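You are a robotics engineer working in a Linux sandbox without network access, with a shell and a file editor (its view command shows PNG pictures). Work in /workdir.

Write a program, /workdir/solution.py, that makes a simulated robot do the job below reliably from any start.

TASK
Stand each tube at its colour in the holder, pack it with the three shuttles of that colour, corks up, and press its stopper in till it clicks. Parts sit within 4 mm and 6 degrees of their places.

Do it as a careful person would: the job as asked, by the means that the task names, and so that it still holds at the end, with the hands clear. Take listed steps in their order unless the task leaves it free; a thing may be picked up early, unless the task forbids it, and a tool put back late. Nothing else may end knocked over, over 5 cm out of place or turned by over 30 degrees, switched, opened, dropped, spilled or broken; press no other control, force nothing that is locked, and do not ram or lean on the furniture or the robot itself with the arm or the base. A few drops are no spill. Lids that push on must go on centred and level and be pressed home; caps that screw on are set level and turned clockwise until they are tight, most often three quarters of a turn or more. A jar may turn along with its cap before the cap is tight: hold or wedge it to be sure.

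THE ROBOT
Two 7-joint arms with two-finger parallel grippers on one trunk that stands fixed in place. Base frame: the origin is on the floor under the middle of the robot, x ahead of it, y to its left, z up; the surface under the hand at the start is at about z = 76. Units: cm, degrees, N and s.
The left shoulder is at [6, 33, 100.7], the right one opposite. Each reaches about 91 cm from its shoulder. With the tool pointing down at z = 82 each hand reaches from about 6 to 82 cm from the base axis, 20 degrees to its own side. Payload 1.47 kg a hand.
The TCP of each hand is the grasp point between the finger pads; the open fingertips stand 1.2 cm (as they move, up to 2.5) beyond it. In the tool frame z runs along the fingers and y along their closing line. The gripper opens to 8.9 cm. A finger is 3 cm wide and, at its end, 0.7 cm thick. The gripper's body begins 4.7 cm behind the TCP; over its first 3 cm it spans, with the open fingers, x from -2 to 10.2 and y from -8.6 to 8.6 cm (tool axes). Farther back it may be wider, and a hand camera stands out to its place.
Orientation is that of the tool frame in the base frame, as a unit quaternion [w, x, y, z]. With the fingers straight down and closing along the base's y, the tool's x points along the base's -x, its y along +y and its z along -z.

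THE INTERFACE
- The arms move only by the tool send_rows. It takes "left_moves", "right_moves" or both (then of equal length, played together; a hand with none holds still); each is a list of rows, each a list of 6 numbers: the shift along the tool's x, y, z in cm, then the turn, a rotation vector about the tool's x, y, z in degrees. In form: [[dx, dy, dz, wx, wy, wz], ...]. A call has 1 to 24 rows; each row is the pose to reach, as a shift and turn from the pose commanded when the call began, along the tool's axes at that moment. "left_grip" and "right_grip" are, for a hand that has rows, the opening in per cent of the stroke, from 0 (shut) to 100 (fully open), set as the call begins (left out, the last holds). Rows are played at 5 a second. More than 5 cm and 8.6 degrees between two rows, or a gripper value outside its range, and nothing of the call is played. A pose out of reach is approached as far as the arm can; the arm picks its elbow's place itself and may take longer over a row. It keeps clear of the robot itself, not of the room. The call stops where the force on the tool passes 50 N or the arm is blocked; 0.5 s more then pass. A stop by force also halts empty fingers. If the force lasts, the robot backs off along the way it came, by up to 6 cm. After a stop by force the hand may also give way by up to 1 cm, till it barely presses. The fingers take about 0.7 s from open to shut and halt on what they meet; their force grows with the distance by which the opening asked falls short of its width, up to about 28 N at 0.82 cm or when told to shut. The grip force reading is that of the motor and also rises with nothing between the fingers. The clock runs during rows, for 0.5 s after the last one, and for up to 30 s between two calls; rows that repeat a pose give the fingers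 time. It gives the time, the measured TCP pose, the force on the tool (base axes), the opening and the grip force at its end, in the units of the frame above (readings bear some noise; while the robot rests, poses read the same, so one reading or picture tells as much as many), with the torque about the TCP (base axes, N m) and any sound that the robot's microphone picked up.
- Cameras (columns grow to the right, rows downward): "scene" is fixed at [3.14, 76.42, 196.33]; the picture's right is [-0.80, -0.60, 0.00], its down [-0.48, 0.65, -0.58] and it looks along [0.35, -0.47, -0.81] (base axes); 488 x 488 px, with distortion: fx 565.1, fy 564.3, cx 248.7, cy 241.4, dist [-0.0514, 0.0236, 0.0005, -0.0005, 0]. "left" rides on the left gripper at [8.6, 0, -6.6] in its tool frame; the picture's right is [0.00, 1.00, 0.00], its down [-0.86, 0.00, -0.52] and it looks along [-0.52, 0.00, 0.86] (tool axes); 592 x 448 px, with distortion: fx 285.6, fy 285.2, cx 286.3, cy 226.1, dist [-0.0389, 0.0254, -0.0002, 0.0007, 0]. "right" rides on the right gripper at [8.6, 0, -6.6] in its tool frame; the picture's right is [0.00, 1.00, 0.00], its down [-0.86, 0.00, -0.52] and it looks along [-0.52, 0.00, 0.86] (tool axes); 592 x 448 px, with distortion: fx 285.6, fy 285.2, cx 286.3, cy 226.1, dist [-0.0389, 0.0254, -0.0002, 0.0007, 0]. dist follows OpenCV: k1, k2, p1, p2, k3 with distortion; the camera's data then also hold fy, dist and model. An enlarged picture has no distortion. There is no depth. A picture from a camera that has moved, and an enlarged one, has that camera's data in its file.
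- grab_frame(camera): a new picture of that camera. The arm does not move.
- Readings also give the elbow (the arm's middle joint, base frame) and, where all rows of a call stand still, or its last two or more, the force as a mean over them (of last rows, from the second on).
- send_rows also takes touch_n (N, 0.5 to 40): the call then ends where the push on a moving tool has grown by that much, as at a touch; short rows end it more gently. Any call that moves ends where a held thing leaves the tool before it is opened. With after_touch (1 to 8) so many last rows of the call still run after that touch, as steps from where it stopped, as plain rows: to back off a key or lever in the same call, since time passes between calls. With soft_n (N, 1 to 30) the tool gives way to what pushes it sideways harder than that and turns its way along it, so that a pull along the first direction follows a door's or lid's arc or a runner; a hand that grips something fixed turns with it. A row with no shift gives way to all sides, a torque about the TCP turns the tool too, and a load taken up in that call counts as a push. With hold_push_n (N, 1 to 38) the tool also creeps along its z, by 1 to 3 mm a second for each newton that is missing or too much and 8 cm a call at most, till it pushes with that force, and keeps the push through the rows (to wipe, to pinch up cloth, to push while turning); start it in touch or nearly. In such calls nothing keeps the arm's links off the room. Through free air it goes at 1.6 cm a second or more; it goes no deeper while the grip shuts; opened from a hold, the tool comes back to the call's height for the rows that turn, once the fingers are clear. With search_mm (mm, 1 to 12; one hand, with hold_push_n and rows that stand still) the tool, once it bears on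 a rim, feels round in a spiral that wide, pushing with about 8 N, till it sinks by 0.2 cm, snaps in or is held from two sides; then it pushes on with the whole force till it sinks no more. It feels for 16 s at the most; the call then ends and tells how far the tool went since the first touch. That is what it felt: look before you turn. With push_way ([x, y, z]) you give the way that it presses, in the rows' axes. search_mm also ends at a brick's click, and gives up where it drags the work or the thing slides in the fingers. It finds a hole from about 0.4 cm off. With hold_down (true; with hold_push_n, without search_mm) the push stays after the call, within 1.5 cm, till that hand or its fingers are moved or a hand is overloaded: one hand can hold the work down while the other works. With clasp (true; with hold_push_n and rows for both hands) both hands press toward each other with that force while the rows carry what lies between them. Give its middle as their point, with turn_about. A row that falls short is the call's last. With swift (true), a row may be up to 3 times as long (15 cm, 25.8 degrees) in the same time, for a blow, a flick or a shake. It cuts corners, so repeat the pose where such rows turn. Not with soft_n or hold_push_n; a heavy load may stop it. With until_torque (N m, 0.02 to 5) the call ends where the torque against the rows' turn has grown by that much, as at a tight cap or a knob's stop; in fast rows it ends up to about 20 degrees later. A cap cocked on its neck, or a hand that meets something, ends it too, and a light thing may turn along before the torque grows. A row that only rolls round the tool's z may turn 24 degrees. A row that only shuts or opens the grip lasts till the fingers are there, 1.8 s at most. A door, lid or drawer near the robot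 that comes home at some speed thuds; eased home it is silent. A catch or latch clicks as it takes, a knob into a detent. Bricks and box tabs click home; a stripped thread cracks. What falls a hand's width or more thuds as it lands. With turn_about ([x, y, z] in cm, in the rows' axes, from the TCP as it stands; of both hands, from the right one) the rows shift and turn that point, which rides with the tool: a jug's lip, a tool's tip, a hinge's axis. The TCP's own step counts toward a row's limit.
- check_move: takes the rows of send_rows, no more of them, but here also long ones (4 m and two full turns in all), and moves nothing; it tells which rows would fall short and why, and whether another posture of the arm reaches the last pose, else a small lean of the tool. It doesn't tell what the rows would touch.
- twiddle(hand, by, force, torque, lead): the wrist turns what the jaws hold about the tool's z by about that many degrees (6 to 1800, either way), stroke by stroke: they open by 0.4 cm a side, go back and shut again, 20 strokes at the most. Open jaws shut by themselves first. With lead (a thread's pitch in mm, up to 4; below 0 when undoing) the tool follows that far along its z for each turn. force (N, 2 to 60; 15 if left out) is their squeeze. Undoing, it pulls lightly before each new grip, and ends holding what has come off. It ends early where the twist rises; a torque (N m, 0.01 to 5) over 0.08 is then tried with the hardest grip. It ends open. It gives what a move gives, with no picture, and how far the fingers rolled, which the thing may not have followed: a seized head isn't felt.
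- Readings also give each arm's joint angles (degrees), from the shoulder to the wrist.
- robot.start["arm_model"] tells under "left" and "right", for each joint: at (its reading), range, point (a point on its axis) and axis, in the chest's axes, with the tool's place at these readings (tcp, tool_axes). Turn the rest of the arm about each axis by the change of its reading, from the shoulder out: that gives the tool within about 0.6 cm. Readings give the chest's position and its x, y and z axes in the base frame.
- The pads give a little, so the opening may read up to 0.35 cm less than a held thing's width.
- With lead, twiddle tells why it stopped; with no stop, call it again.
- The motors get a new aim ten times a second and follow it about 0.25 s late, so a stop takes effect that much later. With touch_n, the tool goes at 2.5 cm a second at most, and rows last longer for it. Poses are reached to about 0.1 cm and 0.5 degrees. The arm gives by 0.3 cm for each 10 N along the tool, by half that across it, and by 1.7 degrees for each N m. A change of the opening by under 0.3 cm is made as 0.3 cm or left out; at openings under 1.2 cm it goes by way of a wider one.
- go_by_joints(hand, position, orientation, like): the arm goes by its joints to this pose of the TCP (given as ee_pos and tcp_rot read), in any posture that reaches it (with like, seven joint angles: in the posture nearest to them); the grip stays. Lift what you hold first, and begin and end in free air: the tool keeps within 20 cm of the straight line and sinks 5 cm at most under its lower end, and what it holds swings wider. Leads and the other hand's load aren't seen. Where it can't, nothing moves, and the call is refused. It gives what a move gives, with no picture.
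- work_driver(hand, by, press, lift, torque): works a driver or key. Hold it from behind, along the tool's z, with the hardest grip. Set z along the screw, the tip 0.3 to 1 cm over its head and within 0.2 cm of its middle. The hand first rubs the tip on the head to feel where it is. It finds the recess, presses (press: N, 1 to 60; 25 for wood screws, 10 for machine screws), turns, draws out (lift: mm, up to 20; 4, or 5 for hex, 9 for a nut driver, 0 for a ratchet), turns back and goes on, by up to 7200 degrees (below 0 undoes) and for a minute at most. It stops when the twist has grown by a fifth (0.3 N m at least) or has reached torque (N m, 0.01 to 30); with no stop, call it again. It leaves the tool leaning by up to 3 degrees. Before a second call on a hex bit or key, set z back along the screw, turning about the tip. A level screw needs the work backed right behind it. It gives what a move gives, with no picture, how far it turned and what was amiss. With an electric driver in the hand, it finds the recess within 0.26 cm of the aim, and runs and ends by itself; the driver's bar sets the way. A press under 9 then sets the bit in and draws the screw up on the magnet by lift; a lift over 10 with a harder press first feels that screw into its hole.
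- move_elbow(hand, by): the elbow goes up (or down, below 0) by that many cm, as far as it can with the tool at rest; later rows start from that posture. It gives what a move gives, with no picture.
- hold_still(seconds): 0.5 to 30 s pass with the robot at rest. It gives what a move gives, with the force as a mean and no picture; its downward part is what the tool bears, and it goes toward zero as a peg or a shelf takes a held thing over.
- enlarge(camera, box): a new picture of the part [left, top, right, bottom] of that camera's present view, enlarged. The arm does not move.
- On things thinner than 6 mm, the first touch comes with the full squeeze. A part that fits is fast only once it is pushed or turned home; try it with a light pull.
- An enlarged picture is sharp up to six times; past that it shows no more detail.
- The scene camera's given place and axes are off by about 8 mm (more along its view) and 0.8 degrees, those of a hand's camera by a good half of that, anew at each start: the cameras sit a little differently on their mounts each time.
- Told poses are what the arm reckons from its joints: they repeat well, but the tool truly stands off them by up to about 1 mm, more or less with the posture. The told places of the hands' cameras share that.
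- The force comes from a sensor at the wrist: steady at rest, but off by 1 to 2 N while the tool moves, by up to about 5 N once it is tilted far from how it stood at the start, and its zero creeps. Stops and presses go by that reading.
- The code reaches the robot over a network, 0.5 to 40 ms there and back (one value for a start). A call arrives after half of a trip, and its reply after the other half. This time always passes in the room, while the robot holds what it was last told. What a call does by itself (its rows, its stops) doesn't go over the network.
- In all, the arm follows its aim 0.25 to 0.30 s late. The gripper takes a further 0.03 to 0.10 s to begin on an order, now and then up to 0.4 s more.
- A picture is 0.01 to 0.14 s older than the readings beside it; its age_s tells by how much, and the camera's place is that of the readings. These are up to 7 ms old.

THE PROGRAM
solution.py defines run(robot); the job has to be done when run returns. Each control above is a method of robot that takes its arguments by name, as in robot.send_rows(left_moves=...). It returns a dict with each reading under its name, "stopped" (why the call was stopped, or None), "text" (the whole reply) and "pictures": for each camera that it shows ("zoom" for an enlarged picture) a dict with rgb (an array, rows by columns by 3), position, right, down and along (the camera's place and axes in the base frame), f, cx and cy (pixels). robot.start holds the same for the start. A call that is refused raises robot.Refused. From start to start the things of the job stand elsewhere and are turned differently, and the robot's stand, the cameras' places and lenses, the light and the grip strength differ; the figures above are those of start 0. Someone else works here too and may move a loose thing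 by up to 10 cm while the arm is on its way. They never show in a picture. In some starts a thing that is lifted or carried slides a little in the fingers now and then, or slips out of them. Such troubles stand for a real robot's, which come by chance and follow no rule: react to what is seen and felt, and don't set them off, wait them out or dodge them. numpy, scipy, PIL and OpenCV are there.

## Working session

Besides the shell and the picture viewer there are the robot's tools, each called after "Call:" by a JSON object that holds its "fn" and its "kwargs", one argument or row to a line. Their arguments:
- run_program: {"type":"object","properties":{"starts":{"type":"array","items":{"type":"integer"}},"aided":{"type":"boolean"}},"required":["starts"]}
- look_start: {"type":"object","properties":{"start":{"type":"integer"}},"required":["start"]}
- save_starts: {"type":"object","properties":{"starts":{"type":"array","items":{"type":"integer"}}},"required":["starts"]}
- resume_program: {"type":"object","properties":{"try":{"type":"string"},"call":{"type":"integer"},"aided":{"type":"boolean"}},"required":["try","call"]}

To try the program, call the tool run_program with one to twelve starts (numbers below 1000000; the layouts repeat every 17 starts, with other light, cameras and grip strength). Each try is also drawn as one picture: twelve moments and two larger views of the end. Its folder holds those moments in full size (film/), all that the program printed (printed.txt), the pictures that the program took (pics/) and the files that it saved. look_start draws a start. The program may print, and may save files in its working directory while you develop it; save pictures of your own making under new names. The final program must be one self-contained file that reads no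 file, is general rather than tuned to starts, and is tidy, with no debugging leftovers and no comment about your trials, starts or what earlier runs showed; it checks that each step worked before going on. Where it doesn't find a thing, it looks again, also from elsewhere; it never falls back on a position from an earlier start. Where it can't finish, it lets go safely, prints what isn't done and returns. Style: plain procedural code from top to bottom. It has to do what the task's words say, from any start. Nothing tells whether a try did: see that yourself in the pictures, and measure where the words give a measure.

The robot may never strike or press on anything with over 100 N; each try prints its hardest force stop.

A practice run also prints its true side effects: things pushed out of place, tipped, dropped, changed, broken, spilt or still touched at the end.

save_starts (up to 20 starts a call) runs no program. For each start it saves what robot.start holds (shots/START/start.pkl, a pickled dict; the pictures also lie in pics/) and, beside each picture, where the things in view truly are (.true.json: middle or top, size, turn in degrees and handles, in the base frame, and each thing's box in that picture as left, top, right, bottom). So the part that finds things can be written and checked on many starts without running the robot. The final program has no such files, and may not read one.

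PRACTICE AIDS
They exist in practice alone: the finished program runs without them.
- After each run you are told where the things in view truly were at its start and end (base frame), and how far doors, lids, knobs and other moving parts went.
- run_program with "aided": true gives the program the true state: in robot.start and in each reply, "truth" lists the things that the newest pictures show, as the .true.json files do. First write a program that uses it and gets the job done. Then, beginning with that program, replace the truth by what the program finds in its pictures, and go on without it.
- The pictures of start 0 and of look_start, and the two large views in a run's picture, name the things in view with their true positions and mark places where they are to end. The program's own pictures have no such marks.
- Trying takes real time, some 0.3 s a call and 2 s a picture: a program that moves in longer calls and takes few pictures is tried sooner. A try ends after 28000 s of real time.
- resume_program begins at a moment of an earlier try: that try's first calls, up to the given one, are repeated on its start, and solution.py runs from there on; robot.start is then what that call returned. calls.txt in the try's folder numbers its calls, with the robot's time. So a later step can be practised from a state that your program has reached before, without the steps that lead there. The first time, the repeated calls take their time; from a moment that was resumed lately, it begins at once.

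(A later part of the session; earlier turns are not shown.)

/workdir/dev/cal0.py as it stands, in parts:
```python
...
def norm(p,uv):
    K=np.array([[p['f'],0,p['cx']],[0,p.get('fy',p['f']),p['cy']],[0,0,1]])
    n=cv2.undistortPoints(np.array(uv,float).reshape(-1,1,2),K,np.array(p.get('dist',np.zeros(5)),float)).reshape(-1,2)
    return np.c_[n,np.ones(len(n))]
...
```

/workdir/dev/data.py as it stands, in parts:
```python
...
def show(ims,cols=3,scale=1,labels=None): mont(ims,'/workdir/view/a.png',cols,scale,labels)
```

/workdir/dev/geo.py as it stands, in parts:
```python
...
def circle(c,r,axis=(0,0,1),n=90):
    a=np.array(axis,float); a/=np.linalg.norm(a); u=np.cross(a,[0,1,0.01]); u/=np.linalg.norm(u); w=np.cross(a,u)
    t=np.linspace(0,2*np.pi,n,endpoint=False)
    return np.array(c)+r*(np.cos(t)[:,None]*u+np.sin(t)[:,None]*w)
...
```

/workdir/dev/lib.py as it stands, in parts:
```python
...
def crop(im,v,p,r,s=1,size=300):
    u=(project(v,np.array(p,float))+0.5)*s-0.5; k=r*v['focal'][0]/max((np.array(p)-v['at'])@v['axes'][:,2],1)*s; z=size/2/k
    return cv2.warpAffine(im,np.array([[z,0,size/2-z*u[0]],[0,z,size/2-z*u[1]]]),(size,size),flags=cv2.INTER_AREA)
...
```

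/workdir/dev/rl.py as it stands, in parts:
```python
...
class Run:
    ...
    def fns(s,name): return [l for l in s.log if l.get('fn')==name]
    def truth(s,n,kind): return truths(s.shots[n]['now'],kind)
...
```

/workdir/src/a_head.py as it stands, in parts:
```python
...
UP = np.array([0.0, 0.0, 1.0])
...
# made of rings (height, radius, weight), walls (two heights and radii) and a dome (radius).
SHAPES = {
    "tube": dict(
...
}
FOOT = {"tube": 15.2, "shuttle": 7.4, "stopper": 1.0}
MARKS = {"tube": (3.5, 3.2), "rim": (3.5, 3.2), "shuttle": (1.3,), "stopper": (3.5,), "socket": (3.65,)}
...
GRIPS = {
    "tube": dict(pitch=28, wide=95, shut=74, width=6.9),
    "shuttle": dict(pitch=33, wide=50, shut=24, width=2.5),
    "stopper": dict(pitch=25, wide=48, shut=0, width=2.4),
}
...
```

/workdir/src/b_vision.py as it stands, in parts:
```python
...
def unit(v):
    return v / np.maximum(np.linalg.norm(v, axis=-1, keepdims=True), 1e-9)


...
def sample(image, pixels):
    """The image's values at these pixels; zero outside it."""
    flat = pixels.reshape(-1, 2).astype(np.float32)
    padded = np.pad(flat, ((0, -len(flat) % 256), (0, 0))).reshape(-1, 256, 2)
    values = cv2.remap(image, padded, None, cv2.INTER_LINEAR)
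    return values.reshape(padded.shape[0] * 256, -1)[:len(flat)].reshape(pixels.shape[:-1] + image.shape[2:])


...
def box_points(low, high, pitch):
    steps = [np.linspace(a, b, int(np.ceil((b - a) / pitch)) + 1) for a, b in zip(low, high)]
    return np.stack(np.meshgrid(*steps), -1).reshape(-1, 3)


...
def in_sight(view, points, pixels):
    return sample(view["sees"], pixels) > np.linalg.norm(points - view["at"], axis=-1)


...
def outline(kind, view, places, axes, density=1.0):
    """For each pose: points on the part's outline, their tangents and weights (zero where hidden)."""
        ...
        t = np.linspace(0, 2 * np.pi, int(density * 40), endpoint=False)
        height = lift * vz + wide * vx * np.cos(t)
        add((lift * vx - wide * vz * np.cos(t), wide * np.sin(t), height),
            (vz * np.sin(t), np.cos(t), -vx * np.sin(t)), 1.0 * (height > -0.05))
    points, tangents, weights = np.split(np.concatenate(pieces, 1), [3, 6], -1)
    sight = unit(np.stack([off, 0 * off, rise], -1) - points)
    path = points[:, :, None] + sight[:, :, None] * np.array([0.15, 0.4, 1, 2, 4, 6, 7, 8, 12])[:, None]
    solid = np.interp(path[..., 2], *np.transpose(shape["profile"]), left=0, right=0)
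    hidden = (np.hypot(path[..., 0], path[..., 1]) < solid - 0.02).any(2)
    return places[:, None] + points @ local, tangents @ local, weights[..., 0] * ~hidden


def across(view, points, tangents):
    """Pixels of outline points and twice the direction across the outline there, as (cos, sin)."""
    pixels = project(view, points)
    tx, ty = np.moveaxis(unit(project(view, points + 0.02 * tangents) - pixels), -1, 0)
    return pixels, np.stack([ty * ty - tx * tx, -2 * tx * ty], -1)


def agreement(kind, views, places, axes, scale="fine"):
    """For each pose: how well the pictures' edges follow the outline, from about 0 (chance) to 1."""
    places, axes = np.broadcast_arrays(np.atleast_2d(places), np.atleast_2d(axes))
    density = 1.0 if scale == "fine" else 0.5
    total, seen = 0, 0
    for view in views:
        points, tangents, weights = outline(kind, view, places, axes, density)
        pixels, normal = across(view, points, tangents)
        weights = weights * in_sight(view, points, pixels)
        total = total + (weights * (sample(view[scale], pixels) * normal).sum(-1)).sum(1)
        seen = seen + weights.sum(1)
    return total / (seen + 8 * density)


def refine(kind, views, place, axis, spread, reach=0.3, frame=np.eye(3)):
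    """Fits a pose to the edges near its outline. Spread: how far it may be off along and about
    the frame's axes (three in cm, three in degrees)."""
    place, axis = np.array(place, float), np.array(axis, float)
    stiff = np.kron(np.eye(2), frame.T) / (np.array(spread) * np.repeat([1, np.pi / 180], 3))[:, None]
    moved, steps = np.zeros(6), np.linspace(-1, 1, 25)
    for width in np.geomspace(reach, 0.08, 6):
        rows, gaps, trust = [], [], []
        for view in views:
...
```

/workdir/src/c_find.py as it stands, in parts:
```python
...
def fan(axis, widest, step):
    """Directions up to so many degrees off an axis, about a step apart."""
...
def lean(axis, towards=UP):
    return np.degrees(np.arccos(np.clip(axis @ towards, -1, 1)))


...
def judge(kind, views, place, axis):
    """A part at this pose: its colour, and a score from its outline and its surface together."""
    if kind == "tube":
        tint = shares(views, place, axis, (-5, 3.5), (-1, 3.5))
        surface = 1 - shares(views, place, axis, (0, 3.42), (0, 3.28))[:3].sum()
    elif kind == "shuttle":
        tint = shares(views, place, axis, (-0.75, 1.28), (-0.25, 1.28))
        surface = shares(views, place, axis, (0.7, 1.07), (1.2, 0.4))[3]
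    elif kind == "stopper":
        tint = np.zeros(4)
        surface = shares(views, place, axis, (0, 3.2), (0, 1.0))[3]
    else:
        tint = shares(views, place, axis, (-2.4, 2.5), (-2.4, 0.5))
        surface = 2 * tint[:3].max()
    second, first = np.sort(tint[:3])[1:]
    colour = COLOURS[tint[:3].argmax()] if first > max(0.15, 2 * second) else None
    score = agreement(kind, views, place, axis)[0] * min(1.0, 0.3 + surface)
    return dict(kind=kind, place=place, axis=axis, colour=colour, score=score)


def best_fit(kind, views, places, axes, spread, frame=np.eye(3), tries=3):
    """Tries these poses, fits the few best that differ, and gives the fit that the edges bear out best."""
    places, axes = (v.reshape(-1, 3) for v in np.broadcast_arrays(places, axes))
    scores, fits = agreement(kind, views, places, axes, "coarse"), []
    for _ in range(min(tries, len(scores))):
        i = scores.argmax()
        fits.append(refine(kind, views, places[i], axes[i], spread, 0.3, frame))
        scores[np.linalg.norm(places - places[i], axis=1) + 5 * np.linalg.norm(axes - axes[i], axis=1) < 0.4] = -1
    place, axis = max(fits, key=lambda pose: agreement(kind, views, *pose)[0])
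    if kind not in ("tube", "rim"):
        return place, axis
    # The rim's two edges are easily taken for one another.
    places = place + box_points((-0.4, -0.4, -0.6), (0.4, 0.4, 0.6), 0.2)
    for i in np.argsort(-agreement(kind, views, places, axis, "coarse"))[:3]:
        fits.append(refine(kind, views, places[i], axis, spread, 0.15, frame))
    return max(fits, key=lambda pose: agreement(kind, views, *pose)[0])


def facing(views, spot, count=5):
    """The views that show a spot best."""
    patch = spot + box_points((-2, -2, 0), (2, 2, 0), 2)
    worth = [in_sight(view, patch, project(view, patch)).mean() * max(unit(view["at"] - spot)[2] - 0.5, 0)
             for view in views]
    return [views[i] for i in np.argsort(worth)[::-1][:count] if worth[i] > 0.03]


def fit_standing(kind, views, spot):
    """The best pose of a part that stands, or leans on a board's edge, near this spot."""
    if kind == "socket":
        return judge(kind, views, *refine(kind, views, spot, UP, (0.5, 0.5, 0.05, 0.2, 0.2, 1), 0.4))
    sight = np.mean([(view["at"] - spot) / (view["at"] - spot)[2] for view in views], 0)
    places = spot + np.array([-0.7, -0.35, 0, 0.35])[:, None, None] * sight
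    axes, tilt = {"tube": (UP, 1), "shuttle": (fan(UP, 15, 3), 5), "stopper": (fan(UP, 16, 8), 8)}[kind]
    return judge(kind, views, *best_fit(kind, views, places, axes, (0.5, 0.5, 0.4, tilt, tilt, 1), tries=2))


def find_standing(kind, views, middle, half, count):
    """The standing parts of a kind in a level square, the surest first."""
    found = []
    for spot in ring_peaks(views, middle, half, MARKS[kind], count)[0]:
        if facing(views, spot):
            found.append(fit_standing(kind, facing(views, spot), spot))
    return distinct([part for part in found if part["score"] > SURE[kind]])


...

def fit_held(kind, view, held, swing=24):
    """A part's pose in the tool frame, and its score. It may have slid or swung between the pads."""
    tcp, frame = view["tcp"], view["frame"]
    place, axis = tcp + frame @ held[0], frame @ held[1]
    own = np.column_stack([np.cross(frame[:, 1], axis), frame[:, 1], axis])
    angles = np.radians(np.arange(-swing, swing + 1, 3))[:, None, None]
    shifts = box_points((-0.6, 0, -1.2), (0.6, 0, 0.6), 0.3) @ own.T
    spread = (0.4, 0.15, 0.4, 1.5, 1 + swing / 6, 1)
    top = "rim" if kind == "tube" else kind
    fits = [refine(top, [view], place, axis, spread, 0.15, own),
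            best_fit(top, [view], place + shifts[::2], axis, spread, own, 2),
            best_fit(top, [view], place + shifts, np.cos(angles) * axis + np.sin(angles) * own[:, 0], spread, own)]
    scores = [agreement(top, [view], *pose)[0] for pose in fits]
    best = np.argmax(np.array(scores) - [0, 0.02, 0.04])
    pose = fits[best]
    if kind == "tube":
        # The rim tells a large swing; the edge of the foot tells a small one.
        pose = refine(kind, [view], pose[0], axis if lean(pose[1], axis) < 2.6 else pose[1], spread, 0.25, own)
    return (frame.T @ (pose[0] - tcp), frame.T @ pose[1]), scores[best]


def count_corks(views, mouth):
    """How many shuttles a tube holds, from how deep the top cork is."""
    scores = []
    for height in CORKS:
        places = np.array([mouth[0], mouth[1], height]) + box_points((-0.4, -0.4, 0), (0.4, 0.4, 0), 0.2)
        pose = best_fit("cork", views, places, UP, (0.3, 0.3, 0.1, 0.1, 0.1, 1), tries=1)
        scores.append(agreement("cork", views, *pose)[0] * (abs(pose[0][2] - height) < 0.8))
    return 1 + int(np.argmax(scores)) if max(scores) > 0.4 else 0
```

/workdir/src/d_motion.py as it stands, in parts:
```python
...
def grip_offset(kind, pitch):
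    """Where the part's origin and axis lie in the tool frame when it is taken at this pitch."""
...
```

View /workdir/view/a.png

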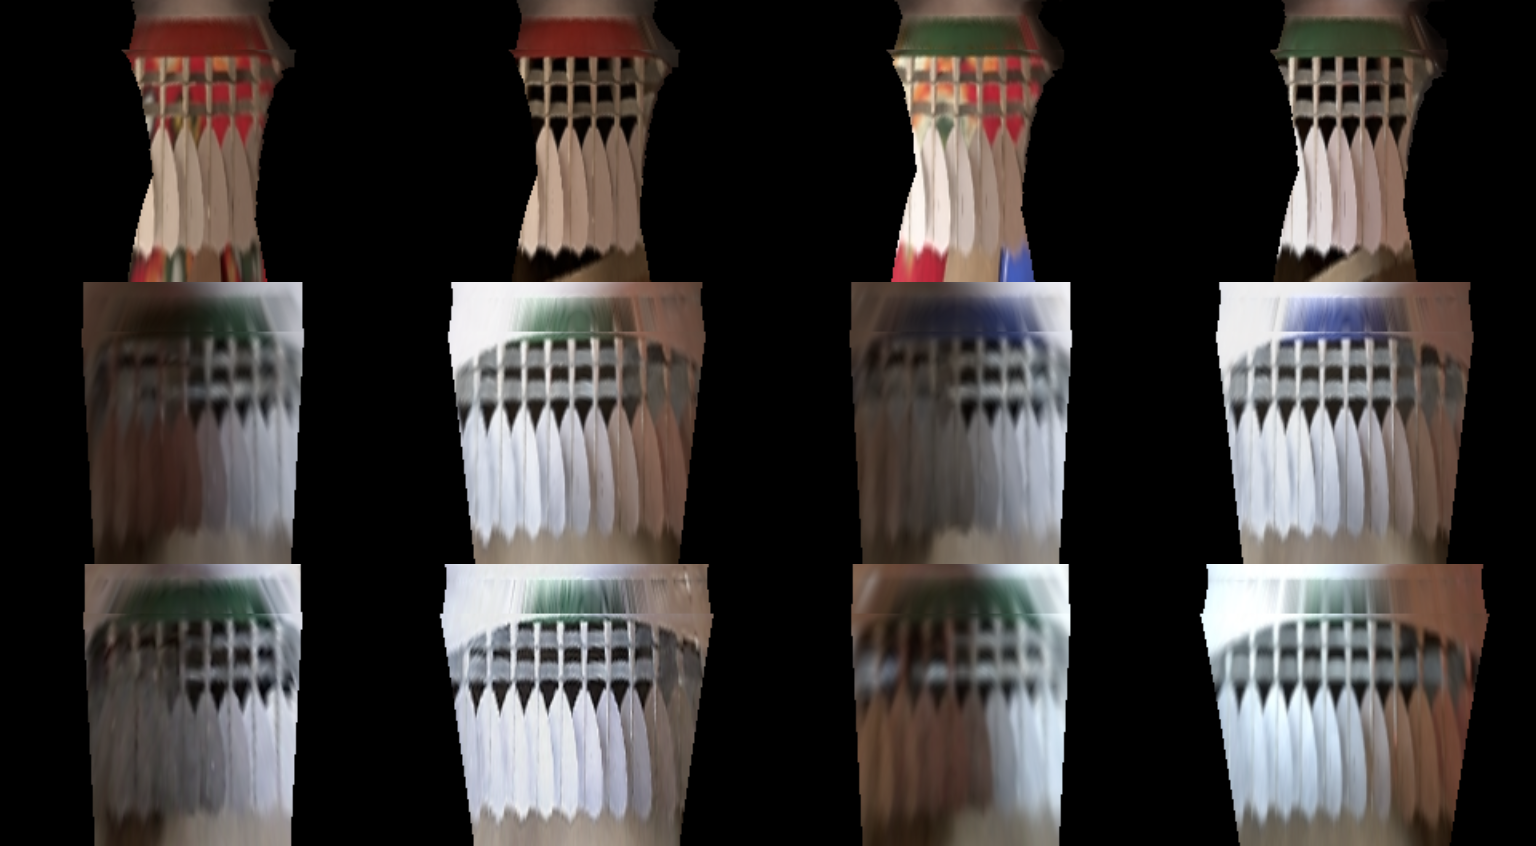

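```bash
cd /workdir; cp -r src src_v1; python3 - <<'E'
import re
p='src/a_head.py'; s=open(p).read()
old=s[s.index('SHAPES = {'):s.index('FOOT = {')]
new='''CORK = [(-0.95, 1.26), (0.05, 1.26), (0.5, 1.16), (0.9, 0.89), (1.27, 0)]
SHAPES = {
    "tube": dict(
        profile=[(-15.2, 3.5), (0, 3.5)],
        rings=[(0, 3.5, 1.0), (0, 3.2, 1.0), (-15.2, 3.5, 0.7)],
        walls=[(-15.0, 3.5, -0.5, 3.5)], dome=0),
    "rim": dict(profile=[(-1, 0), (0, 0)], rings=[(0, 3.5, 1.0), (0, 3.2, 1.0)], walls=[], dome=0),
    "shuttle": dict(
        profile=[(-7.25, 3.02), (-1.0, 1.2)] + CORK,
        rings=[(-7.25, 3.02, 1.0), (-3.03, 1.79, 0.3), (-2.65, 1.68, 0.2), (-2.05, 1.51, 0.2), (-0.95, 1.26, 0.3),
               (0.0, 1.27, 0.5)],
        walls=[(-6.6, 2.94, -3.0, 1.89), (-0.9, 1.26, 0, 1.26)], dome=1.27),
    "cork": dict(profile=CORK, rings=[(0.0, 1.27, 0.5)], walls=[], dome=1.27),
    "stopper": dict(
        profile=[(-0.2, 3.5), (0, 3.5), (0.01, 1.18), (1.35, 1.18)],
        rings=[(0, 3.5, 1.0), (1.33, 1.17, 0.7), (0.02, 1.18, 0.3)],
        walls=[(0.2, 1.18, 1.2, 1.18)], dome=0),
    "socket": dict(profile=[(-1, 0), (0, 0)], rings=[(-0.1, 3.62, 1.0)], walls=[], dome=0),
}
HEAD = {"tube": "rim", "shuttle": "cork", "stopper": "stopper"}
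'''
open(p,'w').write(s.replace(old,new))
p='src/b_vision.py'; s=open(p).read()
old=s[s.index('def agreement('):s.index('def refine(')]
new='''def tally(kind, views, places, axes, scale):
    """For each pose: how much of the outline follows edges in the pictures, and how much is in sight."""
    places, axes = np.broadcast_arrays(np.atleast_2d(places), np.atleast_2d(axes))
    density = 1.0 if scale == "fine" else 0.5
    total, seen = 0, 0
    for view in views:
        points, tangents, weights = outline(kind, view, places, axes, density)
        pixels, normal = across(view, points, tangents)
        weights = weights * in_sight(view, points, pixels) / density
        total = total + (weights * (sample(view[scale], pixels) * normal).sum(-1)).sum(1)
        seen = seen + weights.sum(1)
    return total, seen


def agreement(kind, views, place, axis):
    """How well the pictures' edges follow the outline, from about 0 (chance) to 1."""
    total, seen = tally(kind, views, place, axis, "fine")
    return float(total[0] / (seen[0] + 8))


def evidence(kind, views, places, axes, scale="fine"):
    """For each pose: what speaks for it. An outline that is hidden counts neither for nor against."""
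    total, seen = tally(kind, views, places, axes, scale)
    return total - 0.25 * seen


'''
open(p,'w').write(s.replace(old,new))
p='src/c_find.py'; s=open(p).read()
s=s.replace("score = agreement(kind, views, place, axis)[0] * min","score = agreement(kind, views, place, axis) * min")
old=s[s.index('def best_fit('):s.index('def facing(')]
new='''def best_fit(kind, views, places, axes, spread, frame=np.eye(3), tries=3):
    """Tries these poses, fits the few best that differ, and gives the fit that the edges bear out best."""
    places, axes = (v.reshape(-1, 3) for v in np.broadcast_arrays(places, axes))
    scores, fits = evidence(kind, views, places, axes, "coarse"), []
    for _ in range(min(tries, len(scores))):
        i = scores.argmax()
        fits.append(refine(kind, views, places[i], axes[i], spread, 0.15, frame))
        scores[np.linalg.norm(places - places[i], axis=1) + 7 * np.linalg.norm(axes - axes[i], axis=1) < 0.3] = -1e9
    return max(fits, key=lambda pose: evidence(kind, views, *pose)[0])


def fit_level(kind, views, spot, half):
    """The best place of an upright part or a mouth whose height is known."""
    places = spot + box_points((-half, -half, 0), (half, half, 0), 0.08)
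    return best_fit(kind, views, places, UP, (0.2, 0.2, 0.01, 0.05, 0.05, 1))[0]


'''
s=s.replace(old,new)
old=s[s.index('def fit_standing('):s.index('def find_standing(')]
new='''def fit_standing(kind, views, spot):
    """The best pose of a part that stands, or leans on a board's edge, near this spot."""
    if kind == "socket":
        return judge(kind, views, fit_level(kind, views, spot, 0.24), UP)
    sight = np.mean([(view["at"] - spot) / (view["at"] - spot)[2] for view in views], 0)
    places = spot + np.linspace(-1, 0.6, 9)[:, None, None] * sight + box_points((-0.2, -0.2, 0), (0.2, 0.2, 0), 0.2)
    place, axis = best_fit(HEAD[kind], views, places, UP, (0.3, 0.3, 0.3, 0.1, 0.1, 1), tries=2)
    widest, step = {"tube": (0, 1), "shuttle": (26, 2), "stopper": (16, 4)}[kind]
    pose = best_fit(kind, views, place, fan(UP, widest, step), (0.3, 0.3, 0.3, step, step, 1), tries=2)
    return judge(kind, views, *pose)


'''
s=s.replace(old,new)
old=s[s.index('def fit_held('):s.index('def count_corks(')]
new='''def fit_held(kind, view, held):
    """A part's pose in the tool frame, and its score. It may have slid or swung between the pads."""
    tcp, frame = view["tcp"], view["frame"]
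    place, axis = tcp + frame @ held[0], frame @ held[1]
    own = np.column_stack([np.cross(frame[:, 1], axis), frame[:, 1], axis])
    stayed = refine(kind, [view], place, axis, (0.1, 0.1, 0.05, 0.5, 0.5, 1), 0.15, own)
    places = place + box_points((-0.75, -0.15, -1.2), (0.75, 0.15, 0.45), 0.15) @ own.T
    head = best_fit(HEAD[kind], [view], places, axis, (0.2, 0.1, 0.2, 0.1, 2, 1), own)[0]
    axes = fan(axis, *{"tube": (12, 0.6), "shuttle": (30, 1.5), "stopper": (21, 3)}[kind])
    axes = axes[abs(axes @ frame[:, 1]) < (0.27 if kind == "shuttle" else 0.02)]
    moved = best_fit(kind, [view], head, axes, (0.2, 0.1, 0.2, 1.5, 1.5, 1), own)
    gain = evidence(kind, [view], *moved)[0] - evidence(kind, [view], *stayed)[0]
    place, axis = moved if gain > 3 else stayed
    return (frame.T @ (place - tcp), frame.T @ axis), agreement(kind, [view], place, axis), gain, moved, stayed


'''
s=s.replace(old,new)
s=s.replace('''agreement("cork", views, *pose)[0] *''','''agreement("cork", views, *pose) *''')
open(p,'w').write(s)
E
cd dev; cat > t14.py <<'E'
from rl import *
def pr(p,a): return f"{np.round(p,2)} p{np.degrees(np.arctan2(a[0],-a[2])):.1f} r{np.degrees(a[1]):.1f}"
for name in ('011_start0','011_start3','011_start9'):
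    r=Run(name)
    for l in r.fns('fit_held'):
        n=l['n']; kind=l['args'][0]
        if r.shots[n]['stack'][-3]=='pick_up': continue
        v=r.view(n); t0=time.time()
        h,sc,gain,mv,st=fit_held(kind,v,grip_offset(kind,GRIPS[kind]['pitch']))
        T=min(r.truth(n,kind),key=lambda t:np.linalg.norm(np.array(t['centre'])-v['tcp']))
        F=v['frame']; loc=lambda q:pr(F.T@(q[0]-v['tcp']),F.T@q[1])
        print(name[-1],n,kind[:2],'s%.2f g%.1f'%(sc,gain),loc(st),'|',loc(mv),'tilt',T['tilt'],'%.1f %.1f'%(lean(st[1]),lean(mv[1])))
print(time.time()-t0)
E
python3 t14.py
```

```text
0 14 tu s0.82 g6.7 [ 0.21  0.09 -0.75] p27.9 r-0.1 | [ 0.16  0.12 -0.72] p27.8 r-0.1 tilt 0 0.3 0.2
0 15 tu s0.78 g12.1 [ 0.21  0.09 -0.74] p28.0 r-0.2 | [ 0.16  0.11 -0.71] p27.9 r-0.2 tilt 0 0.0 0.0
0 20 tu s0.71 g29.5 [ 0.36  0.02 -0.71] p27.9 r-0.0 | [ 0.21  0.1  -0.58] p28.5 r-0.3 tilt 1 0.3 0.0
0 21 tu s0.72 g28.8 [ 0.36  0.02 -0.71] p28.1 r0.1 | [ 0.21  0.1  -0.58] p28.7 r-0.5 tilt 0 0.9 0.3
0 26 tu s0.78 g41.3 [ 0.32 -0.04 -0.74] p28.1 r0.1 | [ 0.24  0.13 -0.88] p28.5 r-0.1 tilt 0 0.3 0.0
0 27 tu s0.76 g43.2 [ 0.32 -0.01 -0.74] p27.9 r-0.0 | [ 0.25  0.13 -0.89] p28.1 r-0.3 tilt 0 0.9 0.9
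0 32 sh s0.54 g17.5 [-0.75 -0.02  1.85] p33.1 r-0.0 | [-0.76  0.09  1.72] p55.4 r-2.6 tilt 0 0.0 22.5
0 33 sh s0.52 g10.3 [-0.74  0.    1.85] p32.9 r0.0 | [-1.6   0.07  2.24] p25.8 r-0.7 tilt 0 0.0 7.2
0 39 sh s0.54 g4.7 [-0.73  0.08  1.87] p33.1 r0.1 | [-1.35  0.09  2.81] p50.6 r-5.6 tilt 1 0.0 18.4
0 40 sh s0.62 g-11.1 [-0.73  0.08  1.87] p33.0 r0.1 | [-1.48  0.16  2.6 ] p45.2 r-3.1 tilt 1 0.0 12.4
0 46 sh s0.45 g3.8 [-0.68  0.06  1.91] p33.0 r0.1 | [-1.28  0.1   2.83] p45.7 r8.1 tilt 1 0.0 15.1
0 47 sh s0.63 g-3.4 [-0.68  0.08  1.91] p33.0 r0.1 | [-1.67  0.08  2.57] p24.6 r-0.7 tilt 0 0.0 8.5
0 53 sh s0.45 g12.8 [-0.69  0.03  1.9 ] p33.0 r-0.0 | [-1.04  0.14  2.64] p50.0 r-5.0 tilt 9 0.0 17.7
0 54 sh s0.60 g25.3 [-0.69  0.03  1.9 ] p33.0 r-0.0 | [-0.63  0.03  1.86] p29.2 r-7.5 tilt 29 24.0 28.9
0 55 sh s0.57 g24.2 [-0.7   0.02  1.89] p33.0 r0.0 | [-0.67  0.02  1.87] p55.8 r-3.2 tilt 29 24.0 3.5
0 56 sh s0.57 g20.6 [-0.7   0.03  1.89] p33.0 r0.0 | [-0.74  0.03  1.92] p27.2 r-7.8 tilt 30 24.1 30.9
0 57 sh s0.57 g24.5 [-0.71  0.02  1.88] p33.0 r0.0 | [-0.65  0.02  1.84] p56.6 r-2.5 tilt 30 24.3 2.7
0 58 sh s0.55 g20.5 [-0.71  0.03  1.89] p33.0 r-0.0 | [-0.8   0.02  1.96] p42.4 r-0.9 tilt 30 24.1 14.8
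0 59 sh s0.61 g26.2 [-0.7   0.02  1.9 ] p33.0 r0.0 | [-0.68  0.02  1.89] p27.3 r-7.4 tilt 16 9.0 16.6
0 60 sh s0.39 g7.3 [-0.7   0.03  1.89] p33.0 r0.0 | [-1.13  0.1   2.83] p28.5 r-6.1 tilt 17 9.3 15.1
0 61 sh s0.51 g20.3 [-0.7   0.02  1.89] p33.0 r0.0 | [-0.81  0.02  1.98] p43.7 r-0.1 tilt 17 9.4 1.0
0 62 sh s0.56 g24.1 [-0.7   0.03  1.89] p33.0 r-0.0 | [-0.8   0.02  1.96] p42.4 r-0.8 tilt 32 24.4 15.1
0 63 sh s0.59 g25.9 [-0.71  0.02  1.88] p33.0 r0.0 | [-0.7   0.03  1.87] p57.2 r2.9 tilt 32 24.4 2.5
0 77 sh s0.44 g13.7 [-0.76  0.05  1.85] p33.0 r-0.0 | [-1.06  0.15  2.76] p50.2 r8.3 tilt 15 0.0 18.9
0 78 sh s0.49 g21.1 [-0.75  0.04  1.86] p33.0 r0.0 | [-1.05  0.03  2.05] p50.5 r-8.2 tilt 38 24.4 10.6
3 14 tu s0.77 g2.3 [ 0.33 -0.09 -0.68] p28.0 r0.2 | [ 0.29 -0.1  -0.64] p28.2 r0.7 tilt 1 0.0 0.5
3 15 tu s0.73 g6.1 [ 0.33 -0.09 -0.69] p28.0 r0.0 | [ 0.3  -0.09 -0.66] p27.5 r1.0 tilt 1 0.0 0.9
3 20 tu s0.66 g18.3 [ 0.44 -0.05 -0.67] p28.1 r0.1 | [ 0.34 -0.12 -0.49] p33.0 r-0.4 tilt 1 4.9 0.0
3 21 tu s0.77 g22.0 [ 0.44 -0.05 -0.67] p28.1 r0.0 | [ 0.35 -0.1  -0.51] p32.3 r0.5 tilt 1 4.9 0.8
3 26 tu s0.80 g38.6 [ 0.35  0.07 -0.72] p28.0 r-0.1 | [ 0.51 -0.11 -0.48] p28.4 r0.2 tilt 1 0.3 0.2
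3 27 tu s0.78 g46.6 [ 0.35  0.06 -0.71] p27.9 r-0.0 | [ 0.51 -0.11 -0.48] p28.4 r0.1 tilt 0 0.6 0.0
3 32 sh s0.49 g15.6 [-0.67 -0.03  1.9 ] p32.9 r-0.0 | [-0.69  0.09  2.11] p52.9 r2.1 tilt 1 0.1 19.8
3 33 sh s0.43 g8.9 [-0.65  0.01  1.92] p32.9 r-0.0 | [-1.51  0.07  2.7 ] p41.5 r-5.1 tilt 1 1.7 8.5
9 14 tu s0.78 g12.9 [ 0.42 -0.05 -0.63] p27.8 r0.1 | [ 0.33 -0.06 -0.47] p30.6 r0.9 tilt 0 0.4 2.8
9 15 tu s0.80 g11.1 [ 0.41 -0.05 -0.62] p27.9 r0.1 | [ 0.33 -0.06 -0.47] p30.8 r0.9 tilt 0 0.3 2.7
9 30 tu s0.76 g20.1 [ 0.35  0.01 -0.7 ] p27.8 r0.1 | [ 0.16 -0.07 -0.47] p30.8 r0.4 tilt 1 0.2 2.8
9 31 tu s0.79 g24.8 [ 0.34  0.   -0.7 ] p27.9 r-0.0 | [ 0.16 -0.06 -0.48] p30.9 r0.6 tilt 1 0.2 2.7
9 36 tu s0.80 g31.3 [ 0.39  0.03 -0.69] p28.1 r-0.1 | [ 0.15 -0.11 -0.49] p28.0 r-0.3 tilt 0 0.0 0.0
9 37 tu s0.74 g26.4 [ 0.4   0.04 -0.69] p28.0 r-0.2 | [ 0.15 -0.1  -0.49] p28.1 r-0.2 tilt 3 3.3 3.3
9 38 tu s0.77 g34.3 [ 0.41  0.01 -0.67] p27.9 r-0.1 | [ 0.18 -0.1  -0.48] p28.9 r-0.0 tilt 2 3.6 2.5
9 39 tu s0.80 g28.3 [ 0.42  0.03 -0.68] p27.9 r-0.0 | [ 0.15 -0.09 -0.4 ] p31.3 r-0.1 tilt 2 3.5 0.0
9 40 tu s0.77 g34.2 [ 0.4  -0.01 -0.67] p27.9 r-0.0 | [ 0.21 -0.09 -0.48] p30.1 r0.7 tilt 2 3.5 1.7
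9 41 tu s0.79 g30.3 [ 0.39 -0.02 -0.66] p27.9 r0.0 | [ 0.19 -0.1  -0.43] p31.4 r0.1 tilt 2 3.6 0.2
9 42 tu s0.77 g28.2 [ 0.45  0.01 -0.65] p27.9 r-0.0 | [ 0.23 -0.09 -0.43] p30.3 r0.8 tilt 1 3.6 1.6
9 43 tu s0.78 g32.3 [ 0.45  0.01 -0.65] p27.9 r-0.1 | [ 0.22 -0.1  -0.39] p31.2 r0.1 tilt 1 3.6 0.3
9 57 tu s0.79 g33.8 [ 0.4   0.04 -0.69] p28.0 r-0.1 | [ 0.17 -0.09 -0.49] p28.3 r0.1 tilt 1 0.0 0.5
9 58 tu s0.75 g28.2 [ 0.4   0.04 -0.7 ] p28.1 r-0.2 | [ 0.15 -0.09 -0.48] p28.5 r0.2 tilt 0 0.3 0.6
9 75 sh s0.61 g2.1 [-0.64 -0.04  1.93] p32.9 r0.1 | [-0.7  -0.04  1.99] p50.9 r1.7 tilt 1 0.8 17.8
9 76 sh s0.53 g3.7 [-0.64 -0.04  1.93] p32.9 r0.1 | [-0.73 -0.03  2.02] p41.5 r3.4 tilt 20 19.5 11.4
9 77 sh s0.59 g2.7 [-0.63 -0.04  1.94] p32.9 r0.1 | [-0.69 -0.04  2.  ] p50.9 r1.8 tilt 0 0.8 18.4
9 78 sh s0.53 g4.0 [-0.64 -0.04  1.93] p33.0 r0.1 | [-0.68 -0.03  1.98] p44.0 r8.0 tilt 0 0.8 13.4
9 79 sh s0.56 g10.7 [-0.64 -0.03  1.93] p32.9 r-0.0 | [-0.69 -0.03  1.98] p49.2 r4.9 tilt 1 0.9 16.8
9 80 sh s0.53 g10.3 [-0.65 -0.03  1.92] p32.9 r-0.0 | [-0.66 -0.02  1.93] p41.9 r7.6 tilt 0 1.8 12.1
0.17891907691955566
```

```bash
cd /workdir; python3 - <<'E'
p='src/b_vision.py'; s=open(p).read()
old=s[s.index('    hidden = (np.hypot(path'):s.index('def across(')]
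new='''    hidden = (np.hypot(path[..., 0], path[..., 1]) < solid - 0.02).any(2)
    # What shows right beside the head's edge would only be taken for that edge.
    passing = points - sight * points[..., 2:] / np.maximum(sight[..., 2:], 0.1)
    beside = np.linalg.norm(passing, axis=-1) < np.interp(0, *np.transpose(shape["profile"])) + 0.25
    length = np.linalg.norm(np.cross(unit(tangents), sight), axis=-1)
    weights = weights[..., 0] * length * ~(hidden | beside & (points[..., 2] < -0.5))
    return places[:, None] + points @ local, tangents @ local, weights


'''
open(p,'w').write(s.replace(old,new))
E
cd dev; python3 t14.py | cut -c1-200 | awk '{print $1,$2,$3,$4,$5,$0}' | cut -d' ' -f6- | sed -E 's/\[[^|]*\| //; s/ +/ /g' | paste - - | column -t -s$'\t'
```

```text
bash: column: command not found
```

```bash
cd /workdir/dev; python3 t14.py | sed -E 's/\[[^|]*\| //; s/ +/ /g; s/\[ ?/[/' | paste - - 
```

```text
0 14 tu s0.81 g7.7 [0.16 0.11 -0.71] p27.9 r-0.2 tilt 0 0.4 0.4	0 15 tu s0.77 g15.7 [0.15 0.11 -0.71] p27.9 r-0.1 tilt 0 0.0 0.0
0 20 tu s0.74 g24.5 [0.17 0.1 -0.5 ] p30.8 r0.1 tilt 1 0.3 2.5	0 21 tu s0.71 g23.6 [0.2 0.1 -0.58] p28.7 r-0.5 tilt 0 1.0 0.2
0 26 tu s0.78 g37.5 [0.25 0.14 -0.88] p28.3 r0.2 tilt 0 0.5 0.0	0 27 tu s0.75 g36.8 [0.25 0.13 -0.89] p28.2 r-0.4 tilt 0 0.8 1.0
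0 32 sh s0.61 g0.5 [-0.77 0.09 1.73] p45.9 r4.1 tilt 0 0.0 13.6	0 33 sh s0.53 g9.7 [-1.61 0.08 2.25] p25.7 r-0.6 tilt 0 0.0 7.3
0 39 sh s0.55 g4.3 [-1.36 0.1 2.82] p50.5 r-5.5 tilt 1 0.0 18.4	0 40 sh s0.61 g-4.2 [-1.61 0.16 2.48] p28.8 r-1.3 tilt 1 0.0 4.5
0 46 sh s0.47 g3.5 [-1.27 0.1 2.81] p45.0 r2.9 tilt 1 0.0 12.3	0 47 sh s0.65 g-3.0 [-1.65 0.08 2.56] p29.5 r0.1 tilt 0 0.0 3.5
0 53 sh s0.48 g14.0 [-1.04 0.14 2.64] p50.1 r-5.0 tilt 9 0.0 17.7	0 54 sh s0.67 g26.0 [-0.66 0.03 1.89] p29.1 r-7.6 tilt 29 24.0 29.0
0 55 sh s0.65 g23.6 [-0.68 0.03 1.88] p55.5 r-0.7 tilt 29 24.0 1.6	0 56 sh s0.60 g21.1 [-0.7 0.02 1.89] p27.3 r-7.6 tilt 30 24.1 30.7
0 57 sh s0.64 g22.9 [-0.66 0.03 1.84] p56.1 r-0.9 tilt 30 24.3 1.6	0 58 sh s0.58 g19.2 [-0.8 0.02 1.97] p48.4 r-5.9 tilt 30 24.1 10.6
0 59 sh s0.63 g22.7 [-0.69 0.02 1.9 ] p27.2 r-7.5 tilt 16 9.0 16.7	0 60 sh s0.46 g13.2 [-1.14 0.15 2.8 ] p47.8 r-2.7 tilt 17 9.3 6.2
0 61 sh s0.59 g23.1 [-0.82 0.02 1.98] p25.8 r-7.2 tilt 17 9.4 18.1	0 62 sh s0.57 g20.5 [-0.86 0.02 2.01] p25.7 r-7.3 tilt 32 24.4 32.6
0 63 sh s0.64 g21.6 [-0.7 0.03 1.87] p57.2 r2.8 tilt 32 24.4 2.4	0 77 sh s0.49 g15.7 [-1.05 0.15 2.74] p50.7 r-4.3 tilt 15 0.0 18.0
0 78 sh s0.53 g21.9 [-1.01 0.02 2.04] p18.1 r-6.6 tilt 38 24.4 39.7	3 14 tu s0.76 g2.7 [0.3 -0.11 -0.65] p28.0 r0.2 tilt 1 0.0 0.0
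3 15 tu s0.72 g7.4 [0.31 -0.1 -0.66] p27.5 r0.9 tilt 1 0.0 0.8	3 20 tu s0.69 g17.0 [0.34 -0.12 -0.49] p33.3 r-0.5 tilt 1 4.9 0.0
3 21 tu s0.73 g14.8 [0.36 -0.1 -0.52] p31.7 r0.6 tilt 1 4.9 1.4	3 26 tu s0.80 g36.9 [0.5 -0.11 -0.48] p28.4 r0.0 tilt 1 0.4 0.0
3 27 tu s0.78 g37.4 [0.51 -0.12 -0.48] p28.6 r-0.2 tilt 0 0.8 0.0	3 32 sh s0.61 g15.4 [-0.75 0.08 2.15] p33.1 r0.3 tilt 1 0.1 0.3
3 33 sh s0.51 g7.7 [-1.52 0.07 2.72] p25.5 r0.6 tilt 1 1.7 9.2	9 14 tu s0.77 g13.0 [0.33 -0.06 -0.48] p30.3 r0.9 tilt 0 0.2 2.6
9 15 tu s0.79 g13.4 [0.33 -0.06 -0.49] p30.3 r0.9 tilt 0 0.4 2.3	9 30 tu s0.76 g17.3 [0.16 -0.07 -0.48] p30.6 r0.5 tilt 1 0.0 2.6
9 31 tu s0.79 g23.2 [0.16 -0.06 -0.49] p30.6 r0.6 tilt 1 0.1 2.4	9 36 tu s0.83 g28.0 [0.13 -0.08 -0.37] p31.5 r0.5 tilt 0 0.0 3.4
9 37 tu s0.77 g24.0 [0.12 -0.1 -0.4 ] p30.4 r-0.3 tilt 3 3.4 1.0	9 38 tu s0.78 g28.1 [0.16 -0.08 -0.4 ] p31.1 r0.6 tilt 2 3.6 0.8
9 39 tu s0.79 g24.1 [0.15 -0.09 -0.4 ] p31.1 r-0.0 tilt 2 3.5 0.2	9 40 tu s0.77 g26.3 [0.19 -0.09 -0.43] p31.4 r0.5 tilt 2 3.6 0.7
9 41 tu s0.79 g25.9 [0.19 -0.1 -0.42] p31.8 r-0.0 tilt 2 3.6 0.3	9 42 tu s0.80 g22.4 [0.21 -0.09 -0.35] p32.3 r0.3 tilt 1 3.6 0.9
9 43 tu s0.76 g27.2 [0.22 -0.11 -0.4 ] p30.8 r-0.4 tilt 1 3.6 0.6	9 57 tu s0.82 g28.6 [0.13 -0.09 -0.41] p30.6 r0.1 tilt 1 0.0 2.6
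9 58 tu s0.79 g25.0 [0.13 -0.07 -0.41] p30.5 r0.7 tilt 0 0.5 2.3	9 75 sh s0.60 g2.7 [-0.7 -0.04 2. ] p49.7 r-4.2 tilt 1 0.8 16.9
9 76 sh s0.58 g2.5 [-0.73 -0.03 2.02] p41.5 r3.5 tilt 20 19.5 11.5	9 77 sh s0.62 g6.4 [-0.7 -0.04 2.01] p48.4 r-4.0 tilt 0 0.8 16.5
9 78 sh s0.57 g3.1 [-0.69 -0.03 1.98] p44.1 r7.3 tilt 0 0.8 13.1	9 79 sh s0.57 g9.4 [-0.7 -0.03 1.98] p49.2 r4.9 tilt 1 0.9 16.8
9 80 sh s0.58 g12.8 [-0.67 -0.03 1.94] p42.8 r3.3 tilt 0 1.8 11.4	0.17673230171203613
```

```bash
cd /workdir/dev; cat > t15.py <<'E'
from rl import *
ims=[]
for name,n,kind in eval(sys.argv[1]):
    r=Run(name); v=r.view(n)
    h,sc,gain,mv,st=fit_held(kind,v,grip_offset(kind,GRIPS[kind]['pitch']))
    im=cv2.resize((255*(v['rgb']/255.)**0.7).astype(np.uint8),None,fx=2,fy=2,interpolation=cv2.INTER_CUBIC)
    P,T,W=outline(kind,v,mv[0][None],mv[1][None],1); px,nr=across(v,P,T); W=W*in_sight(v,P,px); m=(sample(v['fine'],px)*nr).sum(-1)
    for u,w,q in zip(px[0],W[0],m[0]):
        if w>0: cv2.circle(im,tuple(np.round((u+0.25)*2).astype(int)),int(1+3*w),(0,255,0) if q>0.4 else (0,0,255),-1)
    print(tally(kind,[v],*mv,'fine'),tally(kind,[v],*st,'fine'))
    ims.append(crop(im,v,st[0]-(4 if kind=='shuttle' else 0)*st[1],5,2,520))
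show(ims,3,1)
E
python3 t15.py "[('011_start0',39,'shuttle'),('011_start9',79,'shuttle'),('011_start9',36,'tube')]"
```

```text
(array([42.05]), array([68.55])) (array([31.84]), array([44.98]))
(array([37.95]), array([58.48])) (array([24.84]), array([43.6]))
(array([66.47]), array([72.18])) (array([38.98]), array([74.38]))
```

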